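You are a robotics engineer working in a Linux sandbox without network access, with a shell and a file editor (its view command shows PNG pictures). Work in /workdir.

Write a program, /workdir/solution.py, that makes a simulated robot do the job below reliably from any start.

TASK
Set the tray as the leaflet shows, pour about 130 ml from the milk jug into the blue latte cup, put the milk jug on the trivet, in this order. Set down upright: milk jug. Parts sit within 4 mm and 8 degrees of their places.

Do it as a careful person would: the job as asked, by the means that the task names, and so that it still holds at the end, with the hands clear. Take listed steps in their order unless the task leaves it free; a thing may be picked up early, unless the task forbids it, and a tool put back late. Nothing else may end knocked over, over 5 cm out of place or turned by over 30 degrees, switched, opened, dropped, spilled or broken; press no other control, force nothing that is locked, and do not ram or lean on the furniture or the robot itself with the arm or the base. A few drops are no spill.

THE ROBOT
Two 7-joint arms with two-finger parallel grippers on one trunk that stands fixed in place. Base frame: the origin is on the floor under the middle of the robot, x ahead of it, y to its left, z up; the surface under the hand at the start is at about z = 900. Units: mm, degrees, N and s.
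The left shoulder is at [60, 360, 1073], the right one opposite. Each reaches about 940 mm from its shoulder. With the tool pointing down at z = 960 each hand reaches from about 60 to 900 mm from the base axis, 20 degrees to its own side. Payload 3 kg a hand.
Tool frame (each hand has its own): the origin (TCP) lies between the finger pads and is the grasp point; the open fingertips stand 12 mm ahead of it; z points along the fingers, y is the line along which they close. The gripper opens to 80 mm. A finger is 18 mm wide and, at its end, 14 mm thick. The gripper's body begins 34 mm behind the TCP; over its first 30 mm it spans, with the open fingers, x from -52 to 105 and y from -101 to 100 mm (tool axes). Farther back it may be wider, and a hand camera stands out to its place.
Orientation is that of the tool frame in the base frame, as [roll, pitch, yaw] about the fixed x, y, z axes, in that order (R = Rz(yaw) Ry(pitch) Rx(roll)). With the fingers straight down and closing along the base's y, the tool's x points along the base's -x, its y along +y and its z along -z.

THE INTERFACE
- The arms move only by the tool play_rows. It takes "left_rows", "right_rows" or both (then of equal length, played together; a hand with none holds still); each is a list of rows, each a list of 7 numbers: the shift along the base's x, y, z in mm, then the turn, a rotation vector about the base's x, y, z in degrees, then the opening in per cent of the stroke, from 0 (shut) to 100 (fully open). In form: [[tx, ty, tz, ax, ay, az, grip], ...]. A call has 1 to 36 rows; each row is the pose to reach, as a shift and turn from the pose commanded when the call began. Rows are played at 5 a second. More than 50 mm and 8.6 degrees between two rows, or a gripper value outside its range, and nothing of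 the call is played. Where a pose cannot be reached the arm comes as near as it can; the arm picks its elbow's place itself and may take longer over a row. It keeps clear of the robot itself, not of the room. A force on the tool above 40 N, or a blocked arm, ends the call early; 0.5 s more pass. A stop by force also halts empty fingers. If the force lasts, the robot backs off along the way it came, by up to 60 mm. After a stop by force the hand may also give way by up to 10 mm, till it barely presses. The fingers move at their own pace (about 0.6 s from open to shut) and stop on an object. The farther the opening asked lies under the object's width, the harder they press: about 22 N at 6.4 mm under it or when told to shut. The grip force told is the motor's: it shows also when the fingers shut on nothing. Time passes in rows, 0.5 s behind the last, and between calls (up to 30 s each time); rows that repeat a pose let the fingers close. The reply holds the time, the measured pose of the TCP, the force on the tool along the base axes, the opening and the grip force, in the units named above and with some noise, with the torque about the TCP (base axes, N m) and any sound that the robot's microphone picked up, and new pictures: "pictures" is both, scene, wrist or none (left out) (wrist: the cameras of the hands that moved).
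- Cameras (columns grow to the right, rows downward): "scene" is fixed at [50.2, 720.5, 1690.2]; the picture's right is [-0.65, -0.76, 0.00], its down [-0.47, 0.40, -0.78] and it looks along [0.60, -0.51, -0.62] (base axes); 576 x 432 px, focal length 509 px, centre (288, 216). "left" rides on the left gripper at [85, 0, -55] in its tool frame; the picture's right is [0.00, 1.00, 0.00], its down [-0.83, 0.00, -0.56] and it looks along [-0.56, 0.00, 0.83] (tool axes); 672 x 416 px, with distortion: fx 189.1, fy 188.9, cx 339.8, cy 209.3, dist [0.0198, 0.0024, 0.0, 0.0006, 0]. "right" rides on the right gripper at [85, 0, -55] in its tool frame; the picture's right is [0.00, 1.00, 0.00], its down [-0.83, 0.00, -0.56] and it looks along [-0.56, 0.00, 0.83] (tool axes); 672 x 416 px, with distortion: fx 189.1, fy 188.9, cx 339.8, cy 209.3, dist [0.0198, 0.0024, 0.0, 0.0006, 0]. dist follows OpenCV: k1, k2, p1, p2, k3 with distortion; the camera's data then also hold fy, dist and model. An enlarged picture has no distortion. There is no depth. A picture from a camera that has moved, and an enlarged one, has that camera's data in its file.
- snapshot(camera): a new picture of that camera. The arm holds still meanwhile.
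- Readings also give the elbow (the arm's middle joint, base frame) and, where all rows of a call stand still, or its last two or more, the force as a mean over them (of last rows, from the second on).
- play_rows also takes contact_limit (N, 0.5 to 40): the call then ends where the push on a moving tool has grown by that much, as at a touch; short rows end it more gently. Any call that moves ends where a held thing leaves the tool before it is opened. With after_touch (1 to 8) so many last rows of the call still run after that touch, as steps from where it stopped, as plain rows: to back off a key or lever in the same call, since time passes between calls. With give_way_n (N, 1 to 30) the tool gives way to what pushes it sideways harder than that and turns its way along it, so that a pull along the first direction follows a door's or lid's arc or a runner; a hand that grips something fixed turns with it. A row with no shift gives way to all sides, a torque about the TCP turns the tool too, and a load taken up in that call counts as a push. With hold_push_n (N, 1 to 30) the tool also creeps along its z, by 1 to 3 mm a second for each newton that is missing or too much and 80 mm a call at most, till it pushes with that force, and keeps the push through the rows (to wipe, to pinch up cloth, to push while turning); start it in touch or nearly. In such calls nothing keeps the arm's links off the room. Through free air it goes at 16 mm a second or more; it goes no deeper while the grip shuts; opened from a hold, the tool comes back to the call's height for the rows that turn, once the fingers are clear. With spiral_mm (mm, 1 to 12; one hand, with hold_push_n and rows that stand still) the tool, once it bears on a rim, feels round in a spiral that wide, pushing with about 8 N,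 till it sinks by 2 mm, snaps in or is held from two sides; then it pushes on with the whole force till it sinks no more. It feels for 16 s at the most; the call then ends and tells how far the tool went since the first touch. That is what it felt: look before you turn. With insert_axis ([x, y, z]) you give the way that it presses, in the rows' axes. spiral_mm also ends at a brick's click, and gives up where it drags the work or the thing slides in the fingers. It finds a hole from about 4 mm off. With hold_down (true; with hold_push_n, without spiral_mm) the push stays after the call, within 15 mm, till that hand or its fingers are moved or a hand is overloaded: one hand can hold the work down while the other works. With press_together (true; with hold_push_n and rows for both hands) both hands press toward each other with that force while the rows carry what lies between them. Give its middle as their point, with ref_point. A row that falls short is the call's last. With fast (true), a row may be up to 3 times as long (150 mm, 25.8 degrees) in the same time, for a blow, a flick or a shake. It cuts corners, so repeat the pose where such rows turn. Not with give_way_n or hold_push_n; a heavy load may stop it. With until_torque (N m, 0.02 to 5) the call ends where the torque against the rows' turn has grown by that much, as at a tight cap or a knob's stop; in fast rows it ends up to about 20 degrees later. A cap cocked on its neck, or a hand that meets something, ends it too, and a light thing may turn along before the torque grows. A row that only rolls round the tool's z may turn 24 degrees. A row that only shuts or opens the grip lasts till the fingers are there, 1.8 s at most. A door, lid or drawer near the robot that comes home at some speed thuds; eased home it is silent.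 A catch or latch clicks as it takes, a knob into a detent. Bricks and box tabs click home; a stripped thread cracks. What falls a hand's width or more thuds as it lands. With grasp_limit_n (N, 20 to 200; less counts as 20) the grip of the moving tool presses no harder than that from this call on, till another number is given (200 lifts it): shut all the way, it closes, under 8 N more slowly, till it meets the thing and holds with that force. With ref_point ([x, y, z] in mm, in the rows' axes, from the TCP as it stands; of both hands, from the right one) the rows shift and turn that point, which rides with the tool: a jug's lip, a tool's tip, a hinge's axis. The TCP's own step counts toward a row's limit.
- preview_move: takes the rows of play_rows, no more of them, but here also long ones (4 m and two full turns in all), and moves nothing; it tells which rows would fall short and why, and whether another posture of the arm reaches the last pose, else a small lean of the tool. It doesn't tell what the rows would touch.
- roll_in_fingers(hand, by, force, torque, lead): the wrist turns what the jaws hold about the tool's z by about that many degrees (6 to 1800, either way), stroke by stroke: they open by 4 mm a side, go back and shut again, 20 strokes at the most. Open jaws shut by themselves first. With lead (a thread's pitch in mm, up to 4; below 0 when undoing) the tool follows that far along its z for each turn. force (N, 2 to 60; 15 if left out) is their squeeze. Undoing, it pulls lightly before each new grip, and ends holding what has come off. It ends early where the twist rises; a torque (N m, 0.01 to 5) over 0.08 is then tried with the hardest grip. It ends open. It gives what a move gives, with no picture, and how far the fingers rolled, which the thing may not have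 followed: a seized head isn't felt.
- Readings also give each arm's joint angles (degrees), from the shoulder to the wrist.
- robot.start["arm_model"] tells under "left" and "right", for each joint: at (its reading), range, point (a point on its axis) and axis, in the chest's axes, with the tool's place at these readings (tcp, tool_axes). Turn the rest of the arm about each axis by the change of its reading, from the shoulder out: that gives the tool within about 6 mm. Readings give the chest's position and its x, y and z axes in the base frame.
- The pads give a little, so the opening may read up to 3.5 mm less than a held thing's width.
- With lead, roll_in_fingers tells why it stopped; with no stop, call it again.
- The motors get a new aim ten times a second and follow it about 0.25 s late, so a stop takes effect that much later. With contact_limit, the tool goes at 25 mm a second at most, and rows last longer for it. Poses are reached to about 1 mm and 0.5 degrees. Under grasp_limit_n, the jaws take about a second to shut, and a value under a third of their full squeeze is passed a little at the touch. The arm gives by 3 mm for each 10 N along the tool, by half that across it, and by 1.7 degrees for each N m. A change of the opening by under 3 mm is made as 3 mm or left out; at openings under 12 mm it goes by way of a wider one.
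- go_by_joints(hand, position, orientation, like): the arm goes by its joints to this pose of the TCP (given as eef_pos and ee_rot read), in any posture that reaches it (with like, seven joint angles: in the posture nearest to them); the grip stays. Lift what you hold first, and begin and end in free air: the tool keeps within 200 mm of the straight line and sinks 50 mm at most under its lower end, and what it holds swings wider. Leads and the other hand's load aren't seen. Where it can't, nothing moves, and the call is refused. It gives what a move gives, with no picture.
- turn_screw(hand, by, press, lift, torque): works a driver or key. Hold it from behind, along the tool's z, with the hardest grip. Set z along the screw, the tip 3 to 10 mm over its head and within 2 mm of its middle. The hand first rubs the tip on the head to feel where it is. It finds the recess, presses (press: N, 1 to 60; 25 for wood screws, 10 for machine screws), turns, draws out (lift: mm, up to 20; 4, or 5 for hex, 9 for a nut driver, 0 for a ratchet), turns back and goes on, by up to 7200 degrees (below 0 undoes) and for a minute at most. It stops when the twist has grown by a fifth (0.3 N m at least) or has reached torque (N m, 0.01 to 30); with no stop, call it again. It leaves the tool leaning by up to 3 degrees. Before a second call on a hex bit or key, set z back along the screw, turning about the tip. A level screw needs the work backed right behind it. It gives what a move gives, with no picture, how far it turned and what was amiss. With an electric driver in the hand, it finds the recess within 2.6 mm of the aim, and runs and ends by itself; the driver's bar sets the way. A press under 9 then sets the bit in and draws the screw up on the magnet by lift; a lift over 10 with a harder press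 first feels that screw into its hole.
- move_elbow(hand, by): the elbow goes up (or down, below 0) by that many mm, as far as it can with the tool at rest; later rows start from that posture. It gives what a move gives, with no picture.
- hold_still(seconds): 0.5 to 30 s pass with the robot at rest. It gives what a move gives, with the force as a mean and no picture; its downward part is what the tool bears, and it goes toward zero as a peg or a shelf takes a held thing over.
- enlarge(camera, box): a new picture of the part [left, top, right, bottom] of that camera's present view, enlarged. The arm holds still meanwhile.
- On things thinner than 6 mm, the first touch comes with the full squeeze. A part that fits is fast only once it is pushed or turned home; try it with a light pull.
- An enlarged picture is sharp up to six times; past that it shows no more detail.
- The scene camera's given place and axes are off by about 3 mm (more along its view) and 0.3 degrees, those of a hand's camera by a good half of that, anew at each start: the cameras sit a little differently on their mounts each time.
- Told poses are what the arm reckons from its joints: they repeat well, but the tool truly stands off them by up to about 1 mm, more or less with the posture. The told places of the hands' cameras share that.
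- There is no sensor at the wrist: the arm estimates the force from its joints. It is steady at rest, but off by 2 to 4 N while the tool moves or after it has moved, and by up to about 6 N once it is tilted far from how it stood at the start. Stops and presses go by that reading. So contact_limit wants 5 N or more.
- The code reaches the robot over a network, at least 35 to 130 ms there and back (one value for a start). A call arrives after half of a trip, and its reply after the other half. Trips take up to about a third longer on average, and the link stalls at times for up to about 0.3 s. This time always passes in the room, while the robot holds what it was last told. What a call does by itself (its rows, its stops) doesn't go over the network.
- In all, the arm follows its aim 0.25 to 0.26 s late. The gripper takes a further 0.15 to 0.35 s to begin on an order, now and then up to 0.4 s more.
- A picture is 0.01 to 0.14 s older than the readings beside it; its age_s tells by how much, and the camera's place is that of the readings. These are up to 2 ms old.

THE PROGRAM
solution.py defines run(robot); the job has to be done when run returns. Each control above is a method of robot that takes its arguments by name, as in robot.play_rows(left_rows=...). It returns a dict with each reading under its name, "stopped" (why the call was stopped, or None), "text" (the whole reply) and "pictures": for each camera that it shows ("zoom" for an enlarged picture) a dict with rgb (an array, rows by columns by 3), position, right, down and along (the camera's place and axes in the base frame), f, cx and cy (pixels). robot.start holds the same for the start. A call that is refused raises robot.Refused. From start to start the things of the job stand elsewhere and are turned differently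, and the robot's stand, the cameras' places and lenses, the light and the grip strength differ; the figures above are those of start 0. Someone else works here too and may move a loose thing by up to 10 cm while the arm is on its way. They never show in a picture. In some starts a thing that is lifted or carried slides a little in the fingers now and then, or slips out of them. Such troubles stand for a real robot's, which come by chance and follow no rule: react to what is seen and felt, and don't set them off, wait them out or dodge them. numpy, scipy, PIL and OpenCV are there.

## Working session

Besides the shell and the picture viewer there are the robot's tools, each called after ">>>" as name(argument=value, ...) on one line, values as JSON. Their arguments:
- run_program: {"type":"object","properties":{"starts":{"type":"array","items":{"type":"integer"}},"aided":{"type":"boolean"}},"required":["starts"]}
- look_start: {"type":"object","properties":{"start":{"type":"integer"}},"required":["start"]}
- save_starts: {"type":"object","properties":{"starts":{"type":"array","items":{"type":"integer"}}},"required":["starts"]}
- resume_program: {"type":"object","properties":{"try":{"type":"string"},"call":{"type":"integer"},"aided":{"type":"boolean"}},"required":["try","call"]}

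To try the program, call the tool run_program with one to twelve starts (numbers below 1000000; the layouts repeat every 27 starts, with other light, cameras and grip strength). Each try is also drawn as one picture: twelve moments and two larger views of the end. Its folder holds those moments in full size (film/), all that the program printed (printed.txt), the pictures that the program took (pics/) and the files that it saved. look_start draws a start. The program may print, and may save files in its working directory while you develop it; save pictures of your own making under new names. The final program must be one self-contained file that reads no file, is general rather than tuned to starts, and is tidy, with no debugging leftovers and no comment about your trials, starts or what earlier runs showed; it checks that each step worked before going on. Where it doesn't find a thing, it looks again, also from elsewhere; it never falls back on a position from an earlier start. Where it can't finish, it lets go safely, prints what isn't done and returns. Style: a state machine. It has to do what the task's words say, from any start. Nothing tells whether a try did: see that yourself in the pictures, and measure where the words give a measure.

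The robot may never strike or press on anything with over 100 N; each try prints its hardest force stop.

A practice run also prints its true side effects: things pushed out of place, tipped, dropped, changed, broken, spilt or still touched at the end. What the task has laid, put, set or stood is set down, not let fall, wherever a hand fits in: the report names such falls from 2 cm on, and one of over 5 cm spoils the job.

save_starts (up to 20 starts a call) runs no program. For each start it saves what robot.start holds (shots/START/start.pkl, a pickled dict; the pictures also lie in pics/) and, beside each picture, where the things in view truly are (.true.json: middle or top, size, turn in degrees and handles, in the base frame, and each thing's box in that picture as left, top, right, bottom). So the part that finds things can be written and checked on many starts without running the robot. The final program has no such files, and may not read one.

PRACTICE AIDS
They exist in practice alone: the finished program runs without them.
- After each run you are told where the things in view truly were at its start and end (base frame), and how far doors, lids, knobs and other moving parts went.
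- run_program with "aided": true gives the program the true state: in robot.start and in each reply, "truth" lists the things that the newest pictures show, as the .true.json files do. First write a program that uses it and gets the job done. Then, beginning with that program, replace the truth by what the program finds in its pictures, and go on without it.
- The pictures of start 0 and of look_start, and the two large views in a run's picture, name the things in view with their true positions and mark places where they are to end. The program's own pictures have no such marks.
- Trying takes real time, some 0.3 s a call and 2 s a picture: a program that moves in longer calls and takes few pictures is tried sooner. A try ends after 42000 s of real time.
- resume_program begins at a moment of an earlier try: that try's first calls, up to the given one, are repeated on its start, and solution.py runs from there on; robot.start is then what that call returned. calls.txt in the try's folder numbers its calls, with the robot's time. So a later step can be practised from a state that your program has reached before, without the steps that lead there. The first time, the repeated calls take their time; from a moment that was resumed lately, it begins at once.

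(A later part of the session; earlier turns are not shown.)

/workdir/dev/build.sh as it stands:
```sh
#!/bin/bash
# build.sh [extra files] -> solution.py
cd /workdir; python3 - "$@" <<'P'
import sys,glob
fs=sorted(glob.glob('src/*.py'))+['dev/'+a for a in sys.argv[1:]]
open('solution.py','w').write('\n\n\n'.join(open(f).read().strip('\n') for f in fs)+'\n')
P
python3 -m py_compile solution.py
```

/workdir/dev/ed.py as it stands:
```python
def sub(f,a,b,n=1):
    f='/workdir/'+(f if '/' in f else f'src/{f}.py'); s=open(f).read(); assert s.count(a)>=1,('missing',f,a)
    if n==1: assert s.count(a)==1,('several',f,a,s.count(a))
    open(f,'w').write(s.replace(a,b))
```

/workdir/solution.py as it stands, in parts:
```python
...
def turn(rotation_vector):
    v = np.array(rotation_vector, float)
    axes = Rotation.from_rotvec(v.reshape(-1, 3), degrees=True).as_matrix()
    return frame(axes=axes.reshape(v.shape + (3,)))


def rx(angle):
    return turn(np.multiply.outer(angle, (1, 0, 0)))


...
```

```bash
cd /workdir && python3 - <<'P'
import ast,re
s=open('solution.py').read(); t=ast.parse(s)
names=set()
for n in ast.walk(t):
    if isinstance(n,(ast.FunctionDef,ast.ClassDef)): names.add(n.name)
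    if isinstance(n,ast.Name) and isinstance(n.ctx,ast.Store): names.add(n.id)
    if isinstance(n,ast.Attribute) and isinstance(n.ctx,ast.Store): names.add(n.attr)
    if isinstance(n,ast.arg): names.add(n.arg)
print([n for n in sorted(names) if len(re.findall(r'\b'+n+r'\b',s))<2])
# unused locals/args
for f in ast.walk(t):
    if isinstance(f,ast.FunctionDef):
        st={n.id for n in ast.walk(f) if isinstance(n,ast.Name) and isinstance(n.ctx,ast.Store)}|{a.arg for a in f.args.args}
        ld={n.id for n in ast.walk(f) if isinstance(n,ast.Name) and isinstance(n.ctx,ast.Load)}
        u=st-ld-{'self','_','cls'}
        if u: print(f.name,u)
P
cat src/50_fit.py; ls runs | tail -5; ls runs/036* | head -30; df -h . | tail -1
```

```text
['rx']
# ---------------------------------------------------------------- fitting shapes to pictures

TOP, SIDE, INSIDE = (0, 1), (1, 0), (-1, 0)
CHANCE = 0.28   # the share of edges that any picture bears out

# A pose; the share of the edges in sight that the pictures bear out; and how far all its edges outdo chance.
Match = namedtuple("Match", "pose share evidence")


def edge(corners, z=0.0, faces=(TOP, SIDE), spacing=3.0, weight=1.0):
    """Points on a line through the corners, each with its direction, its two faces and its weight.

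    A face is given by how far it looks out (to the right of the line) and up. An edge shows where one of its
    faces is turned to the eye.
    """
    corners = vec(corners)
    if corners.shape[1] == 2:
        corners = np.column_stack([corners, np.full(len(corners), z)])
    way = np.concatenate([[0], np.cumsum(length(np.diff(corners, axis=0)))])
    count = max(2, round(way[-1] / spacing))
    stops = (np.arange(count) + 0.5) * way[-1] / count
    before, points, after = [np.stack([np.interp(stops + d, way, c) for c in corners.T], -1) for d in (-0.3, 0, 0.3)]
    along = unit(after - before)
    out = unit(np.cross(along, UP))
    normals = [np.broadcast_to(f if len(f) == 3 else f[0] * out + f[1] * UP, out.shape) for f in (faces[0], faces[-1])]
    return np.column_stack([points, along, *normals, np.full(count, weight)])


def oval(x, y=None, middle=(0, 0), span=(0, 360)):
    angle = np.radians(np.linspace(*span, 145))
    return middle + np.stack([x * np.cos(angle), (y or x) * np.sin(angle)], -1)


def oblong(x, y, radius=0.0, middle=(0, 0)):
    arcs = [oval(radius, middle=vec(sx * (x - radius), sy * (y - radius)) + middle, span=(90 * i, 90 * i + 90))
            for i, (sx, sy) in enumerate(((1, 1), (-1, 1), (-1, -1), (1, -1)))]
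    return np.concatenate(arcs + [arcs[0][:1]])


class Look:
    """How a thing shows in pictures.

    It is fitted by its edges, or by the outline of a smooth bulk. It is first spotted by a round patch
    (x, z and radius) of some tint: ranges of lightness, redness and blueness, as logarithms against the counter.
    A thing too faint for that has its ways to lie listed, and is tried in each of them everywhere.
    """

    def __init__(self, edges=(), bulk=None, patch=(0, 0, 0), tint=None, spins=(0,), lean=0, lies=None):
        self.edges = np.concatenate(edges) if edges else None
        self.bulk, self.tint, self.spins, self.lean, self.lies = bulk, tint, spins, lean, lies
        self.patch, self.radius = vec(patch[0], 0, patch[1]), patch[2]
        points = bulk if bulk is not None else self.edges[:, :3]
        self.middle = vec(0, 0, np.mean(points[:, 2]))
        self.size = length(points - self.middle).max()
        self.enough = 0.2 if self.size < 100 else 0.07
        self.least_weight = 0.55 * self.edges[:, -1].sum() if edges else 0.0
        self.freedom = vec(100, 100, 6 if self.size < 100 else 0.5, lean / 2 + 0.3, lean / 2 + 0.3, 30)

    def seen_from(self, poses, eye):
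        """For each pose the edge points, their directions and their weights (none where hidden), in the room."""
        eyes = (eye - place_of(poses))[:, None] @ poses[:, :3, :3]
        if self.bulk is not None:
            ray = unit(eyes - self.middle)
            first = unit(np.cross(ray, (0.6, 0.8, 0)))
            circle = oval(1.0)[:-1:4]
            outward = circle[:, :1] * first + circle[:, 1:] * np.cross(ray, first)
            points = self.bulk[np.argmax(outward @ self.bulk.T, -1)]
            along, weights = np.cross(ray, outward), np.ones(points.shape[:2])
        else:
            points, along, one, other, weights = np.split(self.edges, (3, 6, 9, 12), 1)
            rays = unit(eyes - points)
            facing = np.maximum((rays * one).sum(-1), (rays * other).sum(-1))
            weights = weights[:, 0] * np.clip(8 * facing, 0, 1)
        return apply(poses, points), along @ np.swapaxes(poses[:, :3, :3], 1, 2), weights

    def in_sight(self, pose, view, solids):
        """Whether a view would show enough of its edges."""
        points, _, weights = self.seen_from(pose[None], view.eye)
        return (weights * view.shows(points, solids)).sum() > self.enough * weights.sum()

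    def likeness(self, colours):
        """How well each colour goes with the tint, from 0 to 1."""
        red, green, blue = np.moveaxis(np.log(colours + 0.025), -1, 0)
        tints = np.stack([(red + green + blue) / 3, red - green, blue - green], -1)
        low, high = vec(self.tint).T
        return np.exp(-0.5 * length((tints - np.clip(tints, low, high)) / (0.25, 0.05, 0.07)) ** 2)

    def tinted(self, poses, views, solids=()):
        """For each pose, how much of the patch has the right tint."""
        spread = np.concatenate([oval(part * self.radius)[:-1:18] for part in (0.3, 0.55, 0.75)])
        points = apply(poses, self.patch + np.column_stack([spread, np.zeros(len(spread))]))
        seen = np.array([view.shows(points, solids) for view in views])
        alike = np.array([self.likeness(view.sample(view.project(points), 1.4)) for view in views])
        return (seen * alike).sum((0, 2)) / np.maximum(seen.sum((0, 2)), 4)


def summits(merit, width, count):
    """The rows and the columns of the highest peaks."""
    peaks = np.argwhere((merit >= cv2.dilate(merit, np.ones((width, width)))) & (merit > 0.15 * merit.max() + 0.002))
    return tuple(peaks[np.argsort(-merit[tuple(peaks.T)])[:count]].T)


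def spots(look, views, middle, half):
    """The likeliest places of a thing's patch on a level square: well tinted, with edges all round."""
    step = look.radius / 5
    line = step * np.arange(-int(half / step) - 7, int(half / step) + 8)
    points = middle + np.stack([*np.meshgrid(line, line), np.zeros((len(line),) * 2)], -1)
    total, seen = np.zeros((2, len(line), len(line)))
    for view in views:
        colours = view.sample(view.project(points), 0.4 * step * np.median(view.scale(points)))
        shown = view.shows(points).astype(np.float32)
        down, across = np.gradient(np.log(colours + 0.1), axis=(0, 1))
        ringed = 0.0
        for x, y in oval(1.0)[:-1:12]:
            change = length(x * across + y * down) ** 2
            clear = cv2.dilate(change / (change + 0.07 ** 2), np.ones((3, 3)))
            ringed += np.roll(clear, (-round(5 * y), -round(5 * x)), (0, 1)) / 12
        cover = cv2.blur(shown, (9, 9)) ** 2
        total += cover * ringed ** 2 * np.sqrt(cv2.blur(look.likeness(colours) * shown, (7, 7)) + 1e-6)
        seen += cover
    return points[7:-7, 7:-7][summits(blurred(total / np.maximum(seen, 1), 1.0)[7:-7, 7:-7], 7, 8)]


def glance(look, poses, view, shifts=np.zeros((1, 2))):
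    """How well the picture's grain follows the thing's edges, for each shift in pixels and each pose."""
    points, along, weights = [part[:, ::3] for part in look.seen_from(poses, view.eye)]
    pixels = view.project(points)
    x, y = np.moveaxis(unit(view.project(points + 0.1 * along) - pixels), -1, 0)
    doubled = np.stack([x * x - y * y, 2 * x * y], -1) * (weights / weights.sum(1, keepdims=True))[..., None]
    found = view.sample(np.float32(shifts[:, None, None]) + np.float32(pixels), view.scale(points).mean(), grain)
    return np.einsum("spek,pek->sp", found, np.float32(doubled))


def sweep(look, views, middle, half):
    """The likeliest poses of a faint thing within the square, which is gone through block by block."""
    block, found = np.stack(grid(range(-30, 30, 3), range(-30, 30, 3), (0,)), -1), []
    for x, y in zip(*grid(*[np.arange(-half, half + 30, 60)] * 2)):
        poses = shift(middle[0] + x, middle[1] + y) @ look.lies
        centre = at(poses, *look.middle).mean(0)
        total, seen = np.zeros((len(block), len(poses))), np.zeros((len(block), 1))
        for view in views:
            shown = view.shows(centre + block)
            if shown.any():
                pixels = view.project(centre + block[shown])
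                tinted = np.sqrt(look.likeness(view.sample(pixels, 3.0)))[:, None]
                total[shown] += tinted * glance(look, poses, view, pixels - view.project(centre))
                seen[shown] += 1
        merits = total / np.maximum(seen, 1.5)
        for i in np.ravel_multi_index(summits(merits.max(1).reshape(20, 20), 3, 4), (20, 20)):
            found.append((merits[i].max(), frame(block[i]) @ poses[np.argmax(merits[i])]))
    return [pose for _, pose in sorted(found, key=lambda pair: -pair[0])[:14]]


def nearest_edges(view, pixels, normals, reach):
    """How far along each normal the picture has an edge, and how sure that is; the reach is in pixels."""
    step = max(reach / 2, 0.7)
    stops = step * np.arange(-7, 8, dtype=np.float32)
    pixels, normals = pixels[..., None, :].astype(np.float32), normals[..., None, :].astype(np.float32)
    colours = view.sample(pixels + normals * stops[:, None], 0.7 * step)
    change = (colours[..., 2:, :] - colours[..., :-2, :]) / (colours.mean(-2, keepdims=True) + 0.1)
    change = change + 1.5 * (change - change.mean(-1, keepdims=True))
    before, after = np.roll(change, 1, 1), np.roll(change, -1, 1)
    contrast = np.sqrt(squared((2 * change + before + after) / 4) / 3)
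    clutter = np.minimum(squared(change - before), squared(change - after))[..., 1:-1] / 3
    left, middle, right = contrast[..., :-2], contrast[..., 1:-1], contrast[..., 2:]
    peaks = (middle >= left) & (middle > right)
    bend = np.maximum(4 * middle - 2 * left - 2 * right, 1e-6)
    offsets = stops[2:-2] + step * np.clip((right - left) / bend, -0.5, 0.5)
    clear = middle ** 2 / (middle ** 2 + 0.04 ** 2 + (0.3 * contrast.max(-1, keepdims=True)) ** 2 + 2 * clutter)
    votes = peaks * clear * np.exp(-0.5 * (offsets / reach) ** 2)
    sharp = votes ** 2
    return (sharp * offsets).sum(-1) / (sharp.sum(-1) + 1e-9), votes.max(-1)


def fit(look, starts, views, reach, doubt, solids=(), drift=1.0, anchor=None):
    """Moves each start pose till the thing's edges lie on those in the views. Returns the matches, the best first.

    The reach (mm) is how far off a start may be, the doubt how freely it may shift (mm) and turn (degrees) away from
    the anchor, or else from itself. Each view may drift a little, as the cameras are not quite where they are told.
    """
    poses, count = np.array(starts), 6 + 3 * len(views)
    anchor = starts if anchor is None else anchor
    centres = at(poses, *look.middle)
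    play = []
    for view in views:
        sideways = (0.3 + 0.002 * length(view.eye - centres.mean(0))) * view.scale(centres).mean()
        play += [sideways, sideways, 0.25 / look.size]
    stiffness = 1 / np.concatenate([doubt[:3], np.radians(doubt[3:]), drift * vec(play) + 1e-6]) ** 2
    drifts = np.zeros((len(poses), len(views), 3))
    for radius in np.concatenate([np.geomspace(reach, 0.5, int(3 * np.log2(reach / 0.5)) + 2), [0.5, 0.5]]):
        centres = at(poses, *look.middle)
        moved = np.concatenate([centres - at(anchor, *look.middle), np.radians(turn_between(anchor, poses)),
                                drifts.reshape(len(poses), -1)], 1)
        matrix, pull = np.tile(np.diag(stiffness), (len(poses), 1, 1)), -stiffness * moved
        borne, shown, whole = np.zeros((3, len(poses)))
        for i, view in enumerate(views):
            points, along, weights = look.seen_from(poses, view.eye)
            whole += np.maximum(weights.sum(1), look.least_weight)
            weights = weights * view.shows(points, solids)
            pixels = view.project(points)
            normals = unit(view.project(points + 0.1 * along) - pixels)[..., ::-1] * (1, -1)
            spread = max(radius * np.median(view.scale(centres)), 1.2)
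            outward = pixels - view.project(centres)[:, None]
            drifted = pixels + drifts[:, i, None, :2] + drifts[:, i, None, 2:] * outward
            offsets, sure = nearest_edges(view, drifted, normals, spread)
            deeper = -(normals * (pixels - view.middle)).sum(-1, keepdims=True) / view.focal
            slope = view.scale(points)[..., None] * np.concatenate([normals, deeper], -1) @ view.camera[:3, :3].T
            rates = np.zeros(points.shape[:2] + (count,))
            rates[..., :3], rates[..., 3:6] = slope, np.cross(points - centres[:, None], slope)
            rates[..., 6 + 3 * i:8 + 3 * i], rates[..., 8 + 3 * i] = normals, (normals * outward).sum(-1)
            trusted = rates * (weights * sure * 40 / weights.shape[1] / spread ** 2)[..., None]
            matrix += np.swapaxes(trusted, 1, 2) @ rates
            pull += (trusted * offsets[..., None]).sum(1)
            borne, shown = borne + (weights * sure).sum(1), shown + weights.sum(1)
        change = np.linalg.solve(matrix, pull[..., None])[..., 0]
        poses = frame(change[:, :3]) @ about(centres, turn(np.degrees(change[:, 3:6]))) @ poses
        drifts += change[:, 6:].reshape(drifts.shape)
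    shares = borne / np.maximum(shown, 1.75 * look.enough * whole + 1e-9)
    evidence = (borne - CHANCE * shown) / (whole + 1e-9)
    return [Match(poses[i], shares[i], evidence[i]) for i in np.argsort(-evidence)]


def jitter(pose, look, millimetres, degrees=0.0, count=12):
    """The pose, and others close to it."""
    noise = np.random.default_rng(0).normal(size=(count, 6)) * np.minimum(np.arange(count), 1)[:, None]
    centre = at(pose, *look.middle)
    return frame(noise[:, :3] * millimetres) @ about(centre, turn(noise[:, 3:] * degrees)) @ pose


def sags(pose, look, pinch):
    """The poses that a thing takes as it slides out a little and swings down about the pinch."""
    outward = unit(at(pose, *look.middle) - pinch)
    return about(pinch, turn(np.outer(range(4, 50, 4), unit(np.cross(UP, outward))))) @ frame(3 * outward) @ pose


def best_fit(look, starts, views, reach, doubt, solids=(), drift=1.0, anchor=None):
    """The best match from these starts, polished."""
    rough = fit(look, starts, views, reach, doubt, solids, drift, anchor)[0].pose
    close = jitter(rough, look, np.minimum(doubt[:3] / 2, 1.3), np.minimum(doubt[3:] / 2, 1.5))
    return fit(look, close, views, 1.0, doubt, solids, drift, rough if anchor is None else anchor)[0]


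def identify(look, starts, views, reach, solids):
    """The best fit of a thing that lies loose, and how much its edges and its tint speak for it."""
    pose, share, _ = best_fit(look, starts, views, reach, look.freedom, solids)
    if look.lies is not None and views:
        share *= np.clip(np.mean([glance(look, pose[None], view) for view in views]) / 0.27, 0, 1)
    return pose, share * min(1.0, 2.5 * look.tinted(pose[None], views, solids)[0])


def leanings(angle, count):
    """Turns by that angle about level axes all round."""
    return turn(place_of(rz(np.linspace(0, 360, count, endpoint=False)) @ shift(x=angle)))


def search(look, views, middle, half):
    """Poses that the thing may have within the square, each with how well it shows."""
    if look.lies is not None:
        guesses = [jitter(pose, look, 1.5, 8) for pose in sweep(look, views, middle, half)]
    else:
        leans = np.concatenate([[frame()], leanings(look.lean, 6)])[:7 if look.lean else 1]
        turns = (leans[:, None] @ rz(vec(look.spins))).reshape(-1, 4, 4) @ frame(-look.patch)
        guesses = [frame(spot) @ turns for spot in spots(look, views, middle + look.patch * UP, half)]
    found = []
    for starts in guesses:
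        showing = [view for view in views if view.shows(at(starts[0], *look.patch))]
        if showing:
            if look.lies is None:
                starts = fit(look, starts, showing, look.radius / 3, look.freedom)[0].pose @ rz(vec(look.spins))
            found.append(identify(look, starts, showing, look.radius / 10 + 1, ()))
    return found


def face_up(pose):
    """The pose of the sugar cube, taken from the face that it most nearly stands on."""
    turns = frame(axes=Rotation.create_group("O").as_matrix())
    poses = pose @ shift(z=8) @ turns @ shift(z=-8)
    return poses[np.argmin(tilt_of(poses) + 0.01 * length(turn_between(pose, poses)))]
035_start51
035_start53
036_start13
036_start40
036_start67
runs/036_start13:
calls.txt
dev.txt
film
film.png
log.pkl
pics
printed.txt
solution.py
trace.pkl

runs/036_start40:
calls.txt
dev.txt
film
film.png
log.pkl
pics
printed.txt
solution.py
trace.pkl

runs/036_start67:
calls.txt
dev.txt
film
film.png
log.pkl
pics
printed.txt
/dev/vda        252G  5.9G   76G   8% /
```

```bash
cd /workdir && grep -l "rx(" dev/*.py; cd dev && python3 - <<'P'
from ed import sub
sub('10_geometry','''def rx(angle):
    return turn(np.multiply.outer(angle, (1, 0, 0)))


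''','')
P
cd ..; bash dev/build.sh; wc -l solution.py; cat runs/036_start13/printed.txt | cut -c1-300 | head -30; ls runs/036_start13/film runs/036_start13/pics | head -30; tail -3 runs/036_start13/calls.txt | cut -c1-200; cat dev/ml.py
```

```text
dev/lib0.py
dev/x10.py
dev/x2.py
2247 solution.py
Not done: the biscuit dish is not in its place; the almond biscuit is not in its place; the sugar dish is not in its place; the sugar lump is not in its place; the latte spoon is not in its place; the blue latte cup is not in its place; the milk jug is not in its place; the milk is not poured
runs/036_start13/film:
00_0s.png
01_17s.png
02_27s.png
03_41s.png
04_65s.png
05_74s.png
06_85s.png
07_94s.png
08_106s.png
09_119s.png
10_127s.png
11_136s.png

runs/036_start13/pics:
000_left.json
000_left.png
000_right.json
000_right.png
000_scene.json
000_scene.png
003_zoom.json
003_zoom.png
004_zoom.json
004_zoom.png
005_zoom.json
005_zoom.png
006_zoom.json
006_zoom.png
007_zoom.json
104 132.7 s enlarge
105 136.2 s enlarge
106 136.3 s enlarge
# ml.py RUN.. : drink level in the inspection pictures before and after the pour
import sys,re; sys.path.insert(0,'/workdir/dev')
from retrack import *
for run in sys.argv[1:]:
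    L=load(run); txt=open(f'/workdir/runs/{run}/dev.txt').read(); out=[]
    for m in re.finditer(r'inspect inspection\n(?:.*\n)*?.*#(\d+) track cup lr',txt):
        g=[int(m[1])-1,int(m[1])]; hs=[]
        for i in g:
            r,P,S=retrack(L,[i],CUP,L[i]['beliefs'][CUP]); hs.append(drink_level(view_of(L[i]),P,(),62)[0])
        out.append(vec(hs))
    lv=re.findall(r' level ([\d.]+) clear [\d.]+ milk ([-\d.]+) tilt ([\d.]+)',txt)
    rest=[f'{a}({b})' for a,b,c in lv if float(c)<5]
    print(run[-10:],'before',out[0],'after',out[-1],'ml',(cup_volume(out[-1])-cup_volume(out[0])).round(),'pour:',*rest,flush=True)
```

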